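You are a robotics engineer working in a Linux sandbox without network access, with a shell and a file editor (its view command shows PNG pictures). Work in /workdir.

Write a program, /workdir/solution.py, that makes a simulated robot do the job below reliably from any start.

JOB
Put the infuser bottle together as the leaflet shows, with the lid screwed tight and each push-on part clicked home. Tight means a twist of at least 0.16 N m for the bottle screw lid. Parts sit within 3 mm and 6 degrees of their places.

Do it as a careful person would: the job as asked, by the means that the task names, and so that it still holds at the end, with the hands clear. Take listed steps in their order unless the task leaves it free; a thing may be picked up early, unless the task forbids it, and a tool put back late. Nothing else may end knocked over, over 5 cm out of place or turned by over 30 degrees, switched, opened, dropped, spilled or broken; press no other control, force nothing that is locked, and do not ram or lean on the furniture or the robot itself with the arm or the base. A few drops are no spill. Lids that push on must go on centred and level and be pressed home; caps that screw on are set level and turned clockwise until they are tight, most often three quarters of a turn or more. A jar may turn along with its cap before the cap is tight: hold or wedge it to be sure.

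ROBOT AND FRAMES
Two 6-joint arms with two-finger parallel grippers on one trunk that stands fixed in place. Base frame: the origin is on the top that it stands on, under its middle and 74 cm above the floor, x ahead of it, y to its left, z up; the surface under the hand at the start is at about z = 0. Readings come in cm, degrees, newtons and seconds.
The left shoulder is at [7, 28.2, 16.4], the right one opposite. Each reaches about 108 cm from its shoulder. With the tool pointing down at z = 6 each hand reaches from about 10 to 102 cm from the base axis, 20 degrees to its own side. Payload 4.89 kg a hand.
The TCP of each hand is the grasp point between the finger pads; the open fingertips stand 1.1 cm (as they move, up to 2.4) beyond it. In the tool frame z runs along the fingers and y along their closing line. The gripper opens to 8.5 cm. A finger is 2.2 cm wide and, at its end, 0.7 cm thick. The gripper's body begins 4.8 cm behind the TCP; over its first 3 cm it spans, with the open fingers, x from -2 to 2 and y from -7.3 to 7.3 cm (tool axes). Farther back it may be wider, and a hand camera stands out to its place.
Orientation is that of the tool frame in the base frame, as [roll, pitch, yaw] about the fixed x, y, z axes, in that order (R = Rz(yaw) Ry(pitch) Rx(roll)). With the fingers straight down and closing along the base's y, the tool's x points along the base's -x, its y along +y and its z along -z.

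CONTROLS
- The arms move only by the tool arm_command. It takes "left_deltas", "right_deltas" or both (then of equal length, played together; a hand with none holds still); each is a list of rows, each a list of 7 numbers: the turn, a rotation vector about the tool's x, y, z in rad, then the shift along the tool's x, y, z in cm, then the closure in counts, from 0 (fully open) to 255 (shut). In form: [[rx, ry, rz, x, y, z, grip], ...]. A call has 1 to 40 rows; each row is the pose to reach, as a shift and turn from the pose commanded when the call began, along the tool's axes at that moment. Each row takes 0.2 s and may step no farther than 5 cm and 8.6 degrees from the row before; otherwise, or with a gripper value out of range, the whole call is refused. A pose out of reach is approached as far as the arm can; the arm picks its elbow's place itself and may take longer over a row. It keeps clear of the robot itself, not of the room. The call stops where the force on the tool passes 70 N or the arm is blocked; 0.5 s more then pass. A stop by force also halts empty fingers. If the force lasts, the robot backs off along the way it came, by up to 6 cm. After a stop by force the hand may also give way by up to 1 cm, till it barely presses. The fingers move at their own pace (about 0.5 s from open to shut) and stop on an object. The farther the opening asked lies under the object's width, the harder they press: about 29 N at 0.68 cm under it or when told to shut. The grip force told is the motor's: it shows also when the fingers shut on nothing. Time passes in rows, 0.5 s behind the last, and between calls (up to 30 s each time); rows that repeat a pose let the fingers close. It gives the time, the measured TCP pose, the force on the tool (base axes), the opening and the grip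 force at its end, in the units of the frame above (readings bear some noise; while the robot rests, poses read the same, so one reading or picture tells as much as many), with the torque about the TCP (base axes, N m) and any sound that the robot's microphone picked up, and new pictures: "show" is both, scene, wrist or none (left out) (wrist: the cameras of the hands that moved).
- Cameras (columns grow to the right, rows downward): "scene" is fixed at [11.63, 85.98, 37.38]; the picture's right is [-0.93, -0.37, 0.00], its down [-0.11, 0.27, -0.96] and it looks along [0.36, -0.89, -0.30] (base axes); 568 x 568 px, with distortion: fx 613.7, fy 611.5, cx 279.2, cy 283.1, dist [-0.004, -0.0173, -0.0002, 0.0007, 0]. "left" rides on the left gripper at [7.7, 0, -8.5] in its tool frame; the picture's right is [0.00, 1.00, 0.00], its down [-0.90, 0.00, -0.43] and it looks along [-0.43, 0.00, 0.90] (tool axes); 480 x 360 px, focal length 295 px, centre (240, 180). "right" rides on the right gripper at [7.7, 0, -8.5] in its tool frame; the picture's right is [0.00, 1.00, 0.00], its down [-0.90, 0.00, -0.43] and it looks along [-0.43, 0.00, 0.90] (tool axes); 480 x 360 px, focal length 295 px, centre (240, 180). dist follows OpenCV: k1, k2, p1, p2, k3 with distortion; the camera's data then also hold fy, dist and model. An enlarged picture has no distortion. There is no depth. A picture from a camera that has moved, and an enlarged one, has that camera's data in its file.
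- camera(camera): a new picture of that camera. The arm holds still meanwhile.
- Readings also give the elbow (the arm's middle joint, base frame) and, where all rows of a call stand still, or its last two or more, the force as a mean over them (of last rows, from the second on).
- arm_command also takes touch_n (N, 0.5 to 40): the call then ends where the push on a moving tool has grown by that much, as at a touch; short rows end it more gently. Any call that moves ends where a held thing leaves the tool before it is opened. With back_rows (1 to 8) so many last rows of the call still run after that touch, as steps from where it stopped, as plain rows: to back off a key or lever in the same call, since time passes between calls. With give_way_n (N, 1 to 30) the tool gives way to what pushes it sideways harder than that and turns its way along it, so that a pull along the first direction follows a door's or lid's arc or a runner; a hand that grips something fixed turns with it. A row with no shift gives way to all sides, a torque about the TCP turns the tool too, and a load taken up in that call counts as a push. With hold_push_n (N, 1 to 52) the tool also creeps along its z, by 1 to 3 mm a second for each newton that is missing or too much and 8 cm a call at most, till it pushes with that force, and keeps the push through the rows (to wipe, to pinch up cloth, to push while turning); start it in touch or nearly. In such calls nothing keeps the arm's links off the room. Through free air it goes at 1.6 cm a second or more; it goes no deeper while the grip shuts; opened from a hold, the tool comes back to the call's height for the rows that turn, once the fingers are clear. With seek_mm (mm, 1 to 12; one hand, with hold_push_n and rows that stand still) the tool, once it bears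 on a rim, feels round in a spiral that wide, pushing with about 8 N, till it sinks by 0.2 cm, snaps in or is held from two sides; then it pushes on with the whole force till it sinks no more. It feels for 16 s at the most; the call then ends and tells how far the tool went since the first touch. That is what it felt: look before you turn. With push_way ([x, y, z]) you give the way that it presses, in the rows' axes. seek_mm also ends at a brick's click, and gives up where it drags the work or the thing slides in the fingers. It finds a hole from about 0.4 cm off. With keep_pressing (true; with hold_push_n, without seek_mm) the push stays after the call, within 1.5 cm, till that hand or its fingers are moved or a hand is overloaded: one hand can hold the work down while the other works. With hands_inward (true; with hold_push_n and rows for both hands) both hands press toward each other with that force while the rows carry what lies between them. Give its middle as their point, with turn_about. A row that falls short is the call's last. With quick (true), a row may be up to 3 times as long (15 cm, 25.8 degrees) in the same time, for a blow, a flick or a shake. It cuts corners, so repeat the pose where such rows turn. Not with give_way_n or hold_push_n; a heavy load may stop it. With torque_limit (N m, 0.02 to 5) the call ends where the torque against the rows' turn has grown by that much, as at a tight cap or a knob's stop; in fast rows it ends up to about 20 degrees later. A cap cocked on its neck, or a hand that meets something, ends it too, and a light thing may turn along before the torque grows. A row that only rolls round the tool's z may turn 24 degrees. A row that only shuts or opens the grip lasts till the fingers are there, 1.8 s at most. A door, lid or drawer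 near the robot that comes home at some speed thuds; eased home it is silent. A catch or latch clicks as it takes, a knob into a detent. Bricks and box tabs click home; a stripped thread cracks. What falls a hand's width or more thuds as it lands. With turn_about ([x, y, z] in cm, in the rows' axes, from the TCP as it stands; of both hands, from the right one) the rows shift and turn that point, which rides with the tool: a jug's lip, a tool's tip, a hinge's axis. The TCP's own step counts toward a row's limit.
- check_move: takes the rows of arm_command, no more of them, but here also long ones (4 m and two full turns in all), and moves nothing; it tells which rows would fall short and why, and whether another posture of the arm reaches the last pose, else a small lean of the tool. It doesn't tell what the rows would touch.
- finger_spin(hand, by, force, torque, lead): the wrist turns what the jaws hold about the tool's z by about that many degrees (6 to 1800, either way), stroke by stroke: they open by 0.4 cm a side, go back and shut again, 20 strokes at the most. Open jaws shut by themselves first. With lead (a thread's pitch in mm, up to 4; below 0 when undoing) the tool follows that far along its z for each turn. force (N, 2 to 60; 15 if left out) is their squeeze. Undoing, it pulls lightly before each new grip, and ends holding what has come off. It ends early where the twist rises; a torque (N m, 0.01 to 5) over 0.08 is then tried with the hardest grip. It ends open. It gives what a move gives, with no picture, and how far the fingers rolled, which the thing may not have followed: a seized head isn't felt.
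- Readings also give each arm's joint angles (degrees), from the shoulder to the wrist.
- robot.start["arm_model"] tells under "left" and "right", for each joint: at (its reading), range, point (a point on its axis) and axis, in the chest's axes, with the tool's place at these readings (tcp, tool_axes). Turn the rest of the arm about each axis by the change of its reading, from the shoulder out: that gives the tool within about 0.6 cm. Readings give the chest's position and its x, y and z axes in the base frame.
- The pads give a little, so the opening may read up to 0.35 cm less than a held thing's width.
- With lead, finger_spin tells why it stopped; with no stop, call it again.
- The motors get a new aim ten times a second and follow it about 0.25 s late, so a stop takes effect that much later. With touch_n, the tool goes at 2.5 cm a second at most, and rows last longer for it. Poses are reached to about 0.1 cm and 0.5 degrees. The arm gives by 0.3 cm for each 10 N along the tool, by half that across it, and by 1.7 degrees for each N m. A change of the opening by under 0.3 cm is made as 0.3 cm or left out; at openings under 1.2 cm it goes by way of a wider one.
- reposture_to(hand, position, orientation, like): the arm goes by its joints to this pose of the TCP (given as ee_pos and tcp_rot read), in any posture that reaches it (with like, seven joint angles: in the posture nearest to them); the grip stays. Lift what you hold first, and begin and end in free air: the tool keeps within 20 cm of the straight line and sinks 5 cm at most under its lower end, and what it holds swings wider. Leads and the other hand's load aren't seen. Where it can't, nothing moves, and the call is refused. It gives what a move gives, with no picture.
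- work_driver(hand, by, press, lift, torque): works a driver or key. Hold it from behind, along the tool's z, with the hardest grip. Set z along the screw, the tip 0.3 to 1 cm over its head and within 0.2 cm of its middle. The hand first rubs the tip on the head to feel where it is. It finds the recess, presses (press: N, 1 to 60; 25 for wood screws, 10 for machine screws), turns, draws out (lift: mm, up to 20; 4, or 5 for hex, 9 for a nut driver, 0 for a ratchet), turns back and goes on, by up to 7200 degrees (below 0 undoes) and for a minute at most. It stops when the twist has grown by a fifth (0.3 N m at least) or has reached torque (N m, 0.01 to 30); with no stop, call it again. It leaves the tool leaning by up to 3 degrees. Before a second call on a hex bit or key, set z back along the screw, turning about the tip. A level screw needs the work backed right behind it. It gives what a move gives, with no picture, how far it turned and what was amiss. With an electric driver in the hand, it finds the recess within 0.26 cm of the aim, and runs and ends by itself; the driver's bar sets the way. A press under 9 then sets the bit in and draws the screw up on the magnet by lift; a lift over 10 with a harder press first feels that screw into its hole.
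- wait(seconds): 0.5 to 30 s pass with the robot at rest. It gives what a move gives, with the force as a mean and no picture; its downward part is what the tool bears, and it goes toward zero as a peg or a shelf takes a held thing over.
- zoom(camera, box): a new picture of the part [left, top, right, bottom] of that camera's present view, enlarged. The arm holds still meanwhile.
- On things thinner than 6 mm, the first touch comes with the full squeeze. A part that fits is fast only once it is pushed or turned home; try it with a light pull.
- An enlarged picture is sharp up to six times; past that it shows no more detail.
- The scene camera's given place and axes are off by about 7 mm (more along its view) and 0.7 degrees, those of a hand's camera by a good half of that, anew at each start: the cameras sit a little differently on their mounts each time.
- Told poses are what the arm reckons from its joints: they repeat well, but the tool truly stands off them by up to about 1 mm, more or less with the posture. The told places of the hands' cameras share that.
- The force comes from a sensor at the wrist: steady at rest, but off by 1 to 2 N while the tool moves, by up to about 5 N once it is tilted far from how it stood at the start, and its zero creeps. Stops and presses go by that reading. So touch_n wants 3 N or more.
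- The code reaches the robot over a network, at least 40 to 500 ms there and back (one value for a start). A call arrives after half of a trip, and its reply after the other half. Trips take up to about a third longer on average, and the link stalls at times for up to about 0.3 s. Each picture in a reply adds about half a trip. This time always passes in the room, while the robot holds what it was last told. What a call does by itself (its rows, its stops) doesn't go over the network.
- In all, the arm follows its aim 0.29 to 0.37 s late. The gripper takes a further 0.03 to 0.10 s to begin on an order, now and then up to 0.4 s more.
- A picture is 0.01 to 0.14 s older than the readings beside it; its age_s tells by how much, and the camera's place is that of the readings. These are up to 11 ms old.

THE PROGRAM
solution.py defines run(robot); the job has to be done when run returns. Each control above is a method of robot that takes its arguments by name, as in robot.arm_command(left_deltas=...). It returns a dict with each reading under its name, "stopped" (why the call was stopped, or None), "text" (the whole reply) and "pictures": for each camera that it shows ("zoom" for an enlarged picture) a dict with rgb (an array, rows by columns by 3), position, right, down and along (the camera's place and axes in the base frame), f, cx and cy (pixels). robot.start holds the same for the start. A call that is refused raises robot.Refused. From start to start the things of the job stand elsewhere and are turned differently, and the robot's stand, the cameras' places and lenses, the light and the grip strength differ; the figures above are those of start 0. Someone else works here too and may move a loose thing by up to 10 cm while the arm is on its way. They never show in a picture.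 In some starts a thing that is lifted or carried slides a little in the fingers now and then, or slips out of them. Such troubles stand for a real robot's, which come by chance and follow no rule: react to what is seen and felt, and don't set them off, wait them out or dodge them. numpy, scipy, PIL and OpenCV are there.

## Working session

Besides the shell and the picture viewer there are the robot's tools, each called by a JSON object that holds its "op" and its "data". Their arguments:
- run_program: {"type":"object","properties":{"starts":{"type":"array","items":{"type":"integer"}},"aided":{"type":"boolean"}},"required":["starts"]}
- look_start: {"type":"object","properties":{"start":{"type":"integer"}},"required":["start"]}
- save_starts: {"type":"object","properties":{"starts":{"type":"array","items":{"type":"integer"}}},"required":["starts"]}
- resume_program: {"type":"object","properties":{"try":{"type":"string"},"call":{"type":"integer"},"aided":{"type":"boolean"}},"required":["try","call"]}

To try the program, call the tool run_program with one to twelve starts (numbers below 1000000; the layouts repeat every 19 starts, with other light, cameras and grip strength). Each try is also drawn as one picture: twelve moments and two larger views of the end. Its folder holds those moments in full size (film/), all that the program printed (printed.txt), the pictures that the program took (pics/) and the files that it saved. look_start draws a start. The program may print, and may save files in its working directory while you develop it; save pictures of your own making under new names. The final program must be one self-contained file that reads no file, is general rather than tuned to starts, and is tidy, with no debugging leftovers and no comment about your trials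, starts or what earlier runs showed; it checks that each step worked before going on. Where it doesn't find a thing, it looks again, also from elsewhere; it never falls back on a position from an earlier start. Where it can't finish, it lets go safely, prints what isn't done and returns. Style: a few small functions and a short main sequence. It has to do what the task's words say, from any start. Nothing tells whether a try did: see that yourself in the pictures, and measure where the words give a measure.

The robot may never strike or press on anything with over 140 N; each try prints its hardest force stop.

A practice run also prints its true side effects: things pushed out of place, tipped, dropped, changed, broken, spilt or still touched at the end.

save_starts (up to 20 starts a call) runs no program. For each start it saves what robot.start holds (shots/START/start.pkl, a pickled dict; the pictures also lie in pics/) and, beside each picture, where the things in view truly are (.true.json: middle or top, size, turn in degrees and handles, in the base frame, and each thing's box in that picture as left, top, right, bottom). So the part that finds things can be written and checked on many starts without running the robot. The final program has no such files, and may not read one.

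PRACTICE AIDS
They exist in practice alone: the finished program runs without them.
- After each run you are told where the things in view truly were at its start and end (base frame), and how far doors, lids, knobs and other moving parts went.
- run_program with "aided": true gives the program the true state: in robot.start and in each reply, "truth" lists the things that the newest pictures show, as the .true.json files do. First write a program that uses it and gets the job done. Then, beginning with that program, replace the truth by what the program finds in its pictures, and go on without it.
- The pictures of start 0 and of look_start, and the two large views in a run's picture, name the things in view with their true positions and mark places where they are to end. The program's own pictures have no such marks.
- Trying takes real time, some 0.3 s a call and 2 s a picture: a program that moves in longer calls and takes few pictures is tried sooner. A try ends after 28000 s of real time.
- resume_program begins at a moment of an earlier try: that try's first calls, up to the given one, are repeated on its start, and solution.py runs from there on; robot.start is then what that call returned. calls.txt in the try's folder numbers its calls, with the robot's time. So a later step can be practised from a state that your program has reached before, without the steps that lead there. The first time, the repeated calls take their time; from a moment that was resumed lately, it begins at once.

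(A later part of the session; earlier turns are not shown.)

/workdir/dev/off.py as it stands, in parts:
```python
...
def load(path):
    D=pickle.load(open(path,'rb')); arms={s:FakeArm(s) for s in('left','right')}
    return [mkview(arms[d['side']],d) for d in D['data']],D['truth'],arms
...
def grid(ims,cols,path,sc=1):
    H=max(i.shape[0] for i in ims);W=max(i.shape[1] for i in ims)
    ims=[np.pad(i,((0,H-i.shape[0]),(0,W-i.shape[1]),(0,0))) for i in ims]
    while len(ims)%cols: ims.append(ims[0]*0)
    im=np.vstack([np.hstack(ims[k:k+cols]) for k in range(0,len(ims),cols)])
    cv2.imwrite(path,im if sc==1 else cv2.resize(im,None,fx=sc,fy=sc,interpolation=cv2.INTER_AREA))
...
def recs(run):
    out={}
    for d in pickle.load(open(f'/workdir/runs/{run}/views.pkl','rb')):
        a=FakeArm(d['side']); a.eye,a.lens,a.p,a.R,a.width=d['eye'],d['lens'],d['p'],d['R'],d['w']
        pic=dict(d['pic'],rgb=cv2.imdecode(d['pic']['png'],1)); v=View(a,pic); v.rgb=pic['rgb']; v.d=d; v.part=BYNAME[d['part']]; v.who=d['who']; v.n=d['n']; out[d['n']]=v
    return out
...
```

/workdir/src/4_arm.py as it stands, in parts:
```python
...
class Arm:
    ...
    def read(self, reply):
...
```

```bash
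cd /workdir && tail -qn1 runs/030_start*/log.txt; cut -c1-230 runs/030_start6/log.txt | grep -v "fit approach\|fit check_load" | sed -n '/approach carry loop/,$p' | head -50; echo; cut -c1-200 runs/030_start12/log.txt | sed -n '/> pick ice stick/,/mount ice stick/p' | grep -v locate_b; ls runs/030_start12 | head -30; stat -c '%y %n' runs/030_start*/state_70.pkl runs/030_start*/views.pkl 2>/dev/null
```

```text
[687 926s] END cpu 67
[735 959s] END cpu 150
[11434 10410s]     l {'hold_push_n': 6, 'torque_limit': 0.15} p [28.53 -6.16 19.83] tip 17.80 w 5.49 F [2.2, 3.0, 4.3] Mz -0.13 j6 -175.5  
[704 861s] END cpu 72
[458 644s] END cpu 161
[232 337s] END cpu 53
[196 293s]  > approach carry loop
[199 297s]    check: row 16, 17 (row 16: the arm would meet t ... (row 16: the arm would meet the other arm; short by 1.9 cm and 1.0 degrees; no clear posture reaches the last 
[200 297s]    check: row 15, 16 (row 15: the arm would meet t ... (row 15: the arm would meet the other arm; short by 1.4 cm and 1.0 degrees; no clear posture reaches the last 
[201 297s]    check: row 15, 16 (row 15: the arm would meet t ... (row 15: the arm would meet the other arm; short by 1.5 cm and 2.0 degrees; no clear posture reaches the last 
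[202 297s]    check: row 15, 16 (row 15: the arm would meet t ... (row 15: the arm would meet the other arm; short by 1.3 cm and 0.0 degrees; no clear posture reaches the last 
[203 297s]    check: row 16, 17 (row 16: the arm would meet t ... (row 16: the arm would meet the other arm; short by 2.1 cm and 1.0 degrees; no clear posture reaches the last 
[204 297s]    check: row 16, 17 (row 16: the arm would meet t ... (row 16: the arm would meet the other arm; short by 1.9 cm and 1.0 degrees; no clear posture reaches the last 
[205 297s]    check: row 17 (row 17: the arm would meet the o ... (row 17: the arm would meet the other arm; short by 5.7 cm and 0.0 degrees; another posture of the arm reaches
[206 297s]    check: row 16, 17 (row 16: the arm would meet t ... (row 16: the arm would meet the other arm; short by 1.3 cm and 1.0 degrees; no clear posture reaches the last 
[207 297s]    check: row 16, 17 (row 16: the arm would meet t ... (row 16: the arm would meet the other arm; short by 1.6 cm and 1.0 degrees; no clear posture reaches the last 
[208 297s]    check: row 15, 16 (row 15: the arm would meet t ... (row 15: the arm would meet the other arm; short by 0.9 cm and 1.0 degrees; no clear posture reaches the last 
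[209 297s]    check: row 15, 16 (row 15: the arm would meet t ... (row 15: the arm would meet the other arm; short by 0.8 cm and 0.0 degrees; no clear posture reaches the last 
[210 297s]    check: row 16, 17 (row 16: the arm would meet t ... (row 16: the arm would meet the other arm; short by 1.5 cm and 1.0 degrees; no clear posture reaches the last 
[211 297s]    check: row 15, 16 (row 15: the arm would meet t ... (row 15: the arm would meet the other arm; short by 2.3 cm and 1.0 degrees; no clear posture reaches the last 
[212 297s]    check: row 15, 16 (row 15: the arm would meet t ... (row 15: the arm would meet the other arm; short by 2.9 cm and 2.0 degrees; no clear posture reaches the last 
[214 297s]   = plan_grasp carry loop [23.98 33.77  1.92] tilt 0.3 err [-0.02  0.07  0.02] true tilt 0 yaw -89.5 true -90.0 -> ('right', (315, 4, 0.45))
[220 313s]  > pick carry loop
[224 319s]     r {'touch_n': 4} p [24.1  33.85  3.71] tip 2.00 w 6.84 F [0.5, 0.3, 0.1] Mz 0.0 j6 -159.3  
[228 325s]     r {'grip': 4.6, 'gf': 23.4} p [24.06 33.95  3.84] tip 1.83 w 5.6 F [0.8, 0.5, 0.7] Mz 0.01 j6 -159.4  
[229 326s]  > carry_over carry loop right
[229 326s]  ! carry_over there is no room over the bottle for the carry loop
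[229 326s] ! mount there is no room over the bottle for the carry loop
[229 326s] > put_down carry loop right
[232 337s]    r {} p [30.28 27.28 14.16] tip 11.97 w 4.64 F [0.0, 0.2, 0.1] Mz -0.01 j6 85.1 stopped in row 5 (right hand): the held thing left the tool; thud
[232 337s] ! put_down the carry loop slipped out of the fingers
[232 337s] 
[232 337s] END cpu 53

[288 362s]  > pick ice stick
[292 367s]     l {'touch_n': 4} p [32.65 -4.48 10.49] tip 8.15 w 3.39 F [0.2, -0.5, 0.9] Mz 0.03 j6 -14.5  
[296 372s]     l {'grip': 2.5, 'gf': 0.2} p [32.72 -4.4  10.51] tip 8.10 w 2.53 F [-0.2, -0.2, 0.7] Mz 0.0 j6 -14.3  
[297 373s]     l {'grip': 1.73, 'gf': 15.7} p [32.72 -4.4  10.51] tip 8.08 w 2.21 F [0.2, -0.3, 0.8] Mz 0.01 j6 -14.3  
[300 377s]  > carry_over ice stick left
[310 382s]    fit check_load ice stick [63] score 0.49 moved [ 0.04 -0.01 -0.03] [ 23.57 -11.08  23.43] tilt 0.3 err [-0.03  0.02 -0.07] true tilt 1
[310 382s]    fit check_load ice stick [63] score 0.52 moved [ 0.05 -0.08 -0.16] [ 23.59 -11.15  23.29] tilt 0.9 err [-0.01 -0.05 -0.21] true tilt 1
[310 382s]   = check_load ice stick [ 23.54 -11.07  23.45] tilt 0.3 err [-0.06  0.03 -0.05] true tilt 1 -> 
[311 385s]  > lower ice stick left
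[313 395s]     l {'touch_n': 4} p [ 23.54 -11.14  22.14] tip 19.71 w 2.21 F [0.1, 0.2, 0.5] Mz 0.03 j6 -16.9  
[314 398s]     l {'touch_n': 4} p [ 23.62 -11.11  20.04] tip 17.61 w 2.21 F [0.2, 0.3, 0.4] Mz 0.02 j6 -17.0  
[315 400s]    l {'grip': 2.1, 'gf': 0.1} p [ 23.62 -11.11  20.03] tip 17.60 w 2.11 F [0.4, 0.0, 0.5] Mz 0.02 j6 -17.0  
[316 401s]    l {'grip': 2.4, 'gf': 0.1} p [ 23.62 -11.11  20.03] tip 17.61 w 2.4 F [0.3, 0.3, 0.5] Mz 0.02 j6 -17.0  
[323 406s]   fit is_seated ice stick [64, 65] score 0.37 moved [ 0.13 -0.31 -0.09] [ 23.69 -11.5   11.95] tilt 0.7 err [-0.01  0.   -0.15] true tilt 0
[323 406s]  = is_seated ice stick [ 23.69 -11.5   11.95] tilt 0.7 err [-0.01  0.   -0.15] true tilt 0 -> True
[323 406s] = mount ice stick [ 23.69 -11.5   12.04] tilt 0.0 err [-0.01  0.   -0.06] true tilt 0 -> True
calls.txt
film
film.png
log.txt
pics
printed.txt
solution.py
state_106.pkl
state_151.pkl
state_194.pkl
state_235.pkl
state_280.pkl
state_323.pkl
state_389.pkl
state_439.pkl
state_480.pkl
state_557.pkl
state_609.pkl
state_655.pkl
state_70.pkl
views.pkl
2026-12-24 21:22:55.898918641 +0000 runs/030_start0/state_70.pkl
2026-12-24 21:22:49.974339376 +0000 runs/030_start10/state_70.pkl
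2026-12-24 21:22:16.446385201 +0000 runs/030_start12/state_70.pkl
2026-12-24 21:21:56.759559308 +0000 runs/030_start2/state_70.pkl
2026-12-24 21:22:46.820735713 +0000 runs/030_start6/state_70.pkl
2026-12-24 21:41:08.820321996 +0000 runs/030_start0/views.pkl
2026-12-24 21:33:28.308342677 +0000 runs/030_start1/views.pkl
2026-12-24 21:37:16.912332410 +0000 runs/030_start12/views.pkl
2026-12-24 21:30:36.972350371 +0000 runs/030_start2/views.pkl
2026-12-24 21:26:06.196362531 +0000 runs/030_start6/views.pkl
```

```bash
cd /workdir && cut -c1-200 runs/030_start1/log.txt | grep -v "fit approach\|fit check_load" | head -32; cut -c1-200 runs/030_start1/log.txt | sed -n '/> lower sleeve/,$p' | head -12;  cut -c1-200 runs/030_start2/log.txt | grep -v "check:" | sed -n '/> approach basket/,$p' | head -12
```

```text
[3 4s]   l {'grip': 8.5, 'gf': 0.0} p [51.84 21.58 29.42] tip 28.29 w 8.5 F [-0.1, 0.0, 0.0] Mz 0.01 j6 8.6  
[18 20s]   r {'grip': 8.5, 'gf': 0.1} p [ 43.99 -41.91  29.97] tip 28.84 w 8.5 F [0.2, 0.3, 0.1] Mz 0.01 j6 -20.6  
[32 33s] = identify boot [ 37.28 -22.02   3.27] tilt 0.1 err [ 13.78 -21.02   1.17] true tilt 0 -> True
[32 33s] = identify body [30.74  0.71  3.58] tilt 84.6 err [ 0.04 -0.19  0.08] true tilt 90 az 63 true yaw -131.0 -> True
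[50 63s] > search boot
[56 80s]  = identify boot [23.43 -0.15  1.91] tilt 0.7 err [-0.07  0.85 -0.19] true tilt 0 -> True
[62 92s]  = identify boot [23.62 -0.53  2.09] tilt 0.4 err [ 0.12  0.47 -0.01] true tilt 0 -> True
[100 143s] = identify body [30.62  0.87  3.19] tilt 92.4 err [-0.08 -0.03 -0.31] true tilt 90 az -118 true yaw -131.0 -> True
[100 143s] = identify sleeve [27.64 15.99  3.41] tilt 0.3 err [ 0.04 -0.01  0.01] true tilt 0 -> True
[100 143s]  handle -89.0 true -90.0
[100 143s] = identify carry loop [18.95 28.68  1.7 ] tilt 1.1 err [-0.05 -0.02 -0.2 ] true tilt 0 yaw -89.0 true -90.0 -> True
[100 143s] = identify basket [30.8  43.85  1.67] tilt 82.9 err [ 0.1   0.05 -0.33] true tilt 87 az 90 true yaw -168.0 -> True
[100 143s] = identify ice stick [40.49 10.72  4.73] tilt 0.5 err [ 0.09  0.02 -0.07] true tilt 0 -> True
[100 143s] = identify stopper [ 37.64 -30.63   1.87] tilt 0.8 err [-0.06 -0.03 -0.03] true tilt 0 -> True
[100 143s] = identify strainer [ 27.51 -13.08   1.64] tilt 0.1 err [ 0.01 -0.08 -0.96] true tilt 0 -> True
[100 143s] = identify seal ring [ 18.89 -12.95   1.75] tilt 0.5 err [-0.11  0.05 -0.25] true tilt 0 -> True
[100 143s] = identify lid [ 36.57 -21.91   3.21] tilt 0.0 err [-0.03 -0.01 -0.09] true tilt 0 -> True
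[100 143s] = identify spout [9.72 8.08 0.97] tilt 103.6 err [ 0.02 -0.02 -0.03] true tilt 103 az 149 true yaw -130.0 -> True
[100 143s] = identify cap [41.05 -0.38  1.98] tilt 2.2 err [ 0.05  0.02 -0.12] true tilt 0 -> True
[100 143s] mount left [ 7.56  0.03 -8.62]
[100 143s] mount right [ 7.93  0.19 -8.47]
[100 143s]  > approach body
[106 177s]   = identify body [30.73  0.86  3.39] tilt 88.8 err [ 0.03 -0.04 -0.11] true tilt 90 az -117 true yaw -131.0 -> True
[108 177s]   = plan_grasp body [30.73  0.86  3.39] tilt 88.8 err [ 0.03 -0.04 -0.11] true tilt 90 az -117 true yaw -131.0 -> ('left', (180, -35, 5.5))
[114 188s]  > pick body
[118 199s]     l {'touch_n': 4} p [31.34  1.92  4.45] tip 2.61 w 6.32 F [1.5, -3.2, -0.5] Mz 0.22 j6 -55.5  
[122 204s]     l {'grip': 4.2, 'gf': 30.3} p [31.33  1.9   4.45] tip 2.36 w 5.19 F [1.5, -2.9, -1.0] Mz 0.21 j6 -55.8  
[124 207s]  > put_down body left
[127 214s]   = check_load body [32.78 28.67 10.03] tilt 0.1 err [-0.02  0.07  0.03] true tilt 3 -> 
[131 221s]     l {'touch_n': 4} p [32.97 29.74  7.37] tip 5.28 w 5.19 F [-2.0, 2.6, 0.7] Mz 0.27 j6 -149.4 stopped in row 11 (left hand): the force on the tool changed 
[132 223s]     l {'grip': 5.1, 'gf': 2.8} p [32.95 29.73  7.36] tip 5.27 w 5.19 F [-2.0, 2.3, 1.4] Mz 0.28 j6 -149.4  
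[133 225s]     l {'grip': 5.5, 'gf': 0.0} p [32.95 29.73  7.36] tip 5.35 w 5.58 F [-1.7, 2.6, 1.0] Mz 0.25 j6 -149.4  
[211 327s]  > lower sleeve left
[215 338s]     l {'touch_n': 4} p [26.06  0.29 18.72] tip 16.28 w 0.51 F [0.1, -0.2, 4.4] Mz -0.01 j6 -12.5  
[216 340s]    l {'grip': 1.37, 'gf': 0.1} p [26.12  0.34 18.74] tip 16.29 w 1.4 F [1.4, 0.2, 4.0] Mz -0.01 j6 -12.6  
[225 348s]   fit is_seated sleeve [49, 50] score 0.11 moved [-0.04 -0.12  0.07] [23.56 -1.21  5.85] tilt 1.5 err [-0.04 -0.11 -7.25] true tilt 3
[225 348s]  = is_seated sleeve [23.56 -1.21  5.85] tilt 1.5 err [-0.04 -0.11 -7.25] true tilt 3 -> False
[225 348s] ! mount the sleeve does not sit right
[226 350s]   l {'grip': 8.5, 'gf': 0.1} p [26.06  0.31 21.28] tip 20.15 w 8.5 F [0.7, -0.3, 0.3] Mz 0.0 j6 -12.8  
[241 367s]   r {'grip': 8.5, 'gf': 0.0} p [ 44.04 -41.85  30.03] tip 28.90 w 8.5 F [-0.1, 0.5, 0.4] Mz -0.01 j6 -20.7  
[255 380s] = identify sleeve none -> False
[255 380s]  handle -89.5 true -90.0
[255 380s] = identify carry loop [19.03 28.74  1.8 ] tilt 0.9 err [ 0.03  0.04 -0.1 ] true tilt 0 yaw -89.5 true -90.0 -> True
[255 380s] = identify basket [30.81 43.81  1.73] tilt 83.7 err [ 0.11  0.01 -0.27] true tilt 87 az 90 true yaw -168.0 -> True
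[242 312s]  > approach basket
[248 326s]   = identify basket [48.98 32.67  1.99] tilt 87.5 err [-0.02 -0.03 -0.01] true tilt 87 az 5 true yaw -85.0 -> True
[248 326s]   ! plan_grasp no hand can get at the basket
[248 326s]  ! approach no hand can get at the basket
[248 326s] ! mount no hand can get at the basket
[249 330s]   l {'grip': 8.5, 'gf': 0.0} p [49.15 34.23 16.57] tip 15.45 w 8.53 F [0.1, -0.1, 0.1] Mz -0.02 j6 -93.0  
[264 344s]   r {'grip': 8.5, 'gf': 0.1} p [ 43.88 -42.02  30.18] tip 29.06 w 8.53 F [0.3, -0.1, 0.2] Mz 0.03 j6 -20.4  
[278 355s] = identify basket [49.03 32.75  1.84] tilt 86.1 err [ 0.03  0.05 -0.16] true tilt 87 az 5 true yaw -85.0 -> True
[278 355s] = identify ice stick [40.29 14.06  4.7 ] tilt 0.3 err [-0.01 -0.04 -0.1 ] true tilt 0 -> True
[278 355s] = identify stopper [ 30.27 -19.88   1.98] tilt 1.6 err [-0.13 -0.08  0.08] true tilt 0 -> True
[278 355s] = identify strainer [28.04 -7.96  1.8 ] tilt 0.8 err [ 0.54  0.04 -0.8 ] true tilt 0 -> True
[278 355s] = identify seal ring [18.85 -8.21  1.64] tilt 0.4 err [-0.15 -0.21 -0.36] true tilt 0 -> True
```

```bash
cd /workdir && python - <<'E'
import json,glob
for n in range(19):
    T={}
    for f in glob.glob(f'shots/{n}/**/*.true.json',recursive=True):
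        for t in json.load(open(f))['things']: T[t['name']]=t
    s=lambda k:(f"{T[k]['centre'][0]:.0f},{T[k]['centre'][1]:.0f}"+('L' if T[k]['tilt']>20 else '')) if k in T else '-'
    print(n,*[k.split()[-1][:5]+'='+s(k) for k in ['bottle boot','bottle leaflet','bottle body','grip sleeve','carry loop','infuser basket','ice stick','ice stick stopper','strainer','seal ring','bottle screw lid','drinking spout','spout cap']])
E
```

```text
0 boot=- leafl=64,5 body=46,7L sleev=47,26 loop=29,32 baske=38,39 stick=39,5 stopp=43,-22 strai=38,-8 ring=29,-8 lid=48,-4 spout=21,-14 cap=46,-18
1 boot=- leafl=54,0 body=31,1L sleev=28,16 loop=19,27 baske=31,44L stick=40,11 stopp=38,-31 strai=28,-13 ring=19,-13 lid=37,-22 spout=- cap=41,-0
2 boot=- leafl=55,4 body=39,23L sleev=28,21 loop=19,32 baske=49,33L stick=40,14 stopp=30,-20 strai=28,-8 ring=19,-8 lid=39,8 spout=- cap=40,-5
3 boot=24,-11 leafl=54,-7 body=34,5L sleev=21,-0 loop=19,17 baske=35,24 stick=36,-11 stopp=35,-37 strai=28,-23 ring=19,-23 lid=39,-20 spout=13,-23 cap=32,-30
4 boot=28,4 leafl=60,4 body=43,11L sleev=33,26 loop=24,32 baske=44,29 stick=40,-1 stopp=38,-28 strai=32,-8 ring=24,-8 lid=43,-13 spout=24,-25 cap=30,-13
5 boot=- leafl=59,-4 body=39,15L sleev=30,12 loop=24,22 baske=43,26 stick=35,-7 stopp=41,-29 strai=32,-18 ring=24,-18 lid=42,-10 spout=27,-36 cap=29,-12
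6 boot=28,4 leafl=59,0 body=38,22L sleev=43,6 loop=24,32 baske=42,33 stick=44,19 stopp=35,-36L strai=32,-8 ring=24,-8 lid=34,-15 spout=- cap=43,-15
7 boot=24,-1 leafl=55,-1 body=38,5L sleev=25,-21 loop=19,27 baske=30,33 stick=25,20 stopp=31,-39 strai=28,-13 ring=19,-13 lid=35,-11 spout=13,-8 cap=34,-23
8 boot=28,-6 leafl=60,-6 body=45,14L sleev=42,-6 loop=24,22 baske=35,29 stick=36,6 stopp=42,-30 strai=32,-18 ring=24,-18 lid=41,-22 spout=- cap=34,-26
9 boot=- leafl=55,4 body=40,0L sleev=29,24 loop=19,32 baske=24,42 stick=36,-17 stopp=35,-23 strai=28,-8 ring=19,-8 lid=39,12 spout=18,3 cap=24,-13
10 boot=- leafl=60,-6 body=41,15 sleev=32,11 loop=24,22 baske=32,27 stick=45,-1 stopp=39,-33 strai=32,-18 ring=24,-18 lid=38,-1 spout=19,-22 cap=32,-27
11 boot=34,4 leafl=65,4 body=32,13L sleev=49,-4 loop=29,32 baske=46,34 stick=52,-11 stopp=49,-21 strai=38,-8 ring=29,-8 lid=50,6 spout=27,-13 cap=36,-15
12 boot=24,-11 leafl=55,-13 body=38,10L sleev=36,-22 loop=19,17 baske=30,15 stick=33,-4 stopp=22,-43 strai=28,-23 ring=19,-23 lid=29,-32 spout=- cap=33,-13
13 boot=- leafl=60,-6 body=44,-13L sleev=28,2 loop=24,22 baske=40,29 stick=37,-14 stopp=43,-30 strai=32,-18 ring=24,-18 lid=44,-23 spout=- cap=37,-22
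14 boot=34,-1 leafl=65,-1 body=32,18L sleev=48,3 loop=29,27 baske=39,34 stick=48,18 stopp=40,-33 strai=38,-13 ring=29,-13 lid=47,-19 spout=30,-31 cap=34,-19
15 boot=- leafl=65,-10 body=43,11L sleev=50,-12 loop=29,17 baske=41,24 stick=31,4 stopp=34,-48 strai=38,-23 ring=29,-23 lid=44,-21 spout=25,-8 cap=40,-12
16 boot=34,-11 leafl=65,-13 body=46,10 sleev=32,6 loop=29,17 baske=32,26 stick=47,-22 stopp=41,-48 strai=38,-23 ring=29,-23 lid=44,-33 spout=20,-22 cap=48,-5
17 boot=34,-11 leafl=65,-10 body=45,-14L sleev=43,-3 loop=29,17 baske=52,18 stick=51,-32 stopp=37,-34 strai=38,-23 ring=29,-23 lid=44,7 spout=27,1 cap=31,-28
18 boot=- leafl=55,-5 body=40,7L sleev=31,6 loop=- baske=30,38L stick=39,-4 stopp=37,-38 strai=28,-18 ring=19,-18 lid=35,-24 spout=22,-38 cap=36,-11
```

```bash
cd /workdir && cat > /tmp/v.py <<'E'
exec(open('dev/off.py').read())
V=recs('030_start1')
grid([V[n].rgb[::-1,::-1,::-1] for n in (49,50)],2,'/tmp/a.png')
E
python /tmp/v.py; cut -c1-200 runs/030_start1/log.txt | sed -n '/> pick sleeve/,/> lower sleeve/p' | grep -v locate_b
```

```text
[187 297s]  > pick sleeve
[191 304s]     l {'touch_n': 4} p [29.06 18.41  7.07] tip 4.63 w 1.79 F [0.9, 0.0, 0.2] Mz 0.01 j6 -8.8  
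[195 309s]     l {'grip': 0.0, 'gf': 33.9} p [29.02 18.39  7.05] tip 4.61 w 0.51 F [1.3, -0.6, 0.4] Mz -0.02 j6 -8.2  
[198 314s]  > carry_over sleeve left
[208 321s]    fit check_load sleeve [48] score 0.56 moved [ 0.06  0.02 -0.06] [23.65 -1.   20.85] tilt 0.8 err [ 0.05 -0.   -0.05] true tilt 0
[208 321s]    fit check_load sleeve [48] score 0.54 moved [ 0.06  0.02 -0.06] [23.65 -1.01 20.85] tilt 0.9 err [ 0.05 -0.01 -0.05] true tilt 0
[208 321s]   = check_load sleeve [23.59 -1.03 20.91] tilt 0.2 err [-0.01 -0.03  0.01] true tilt 0 -> 
[211 327s]  > lower sleeve left
```

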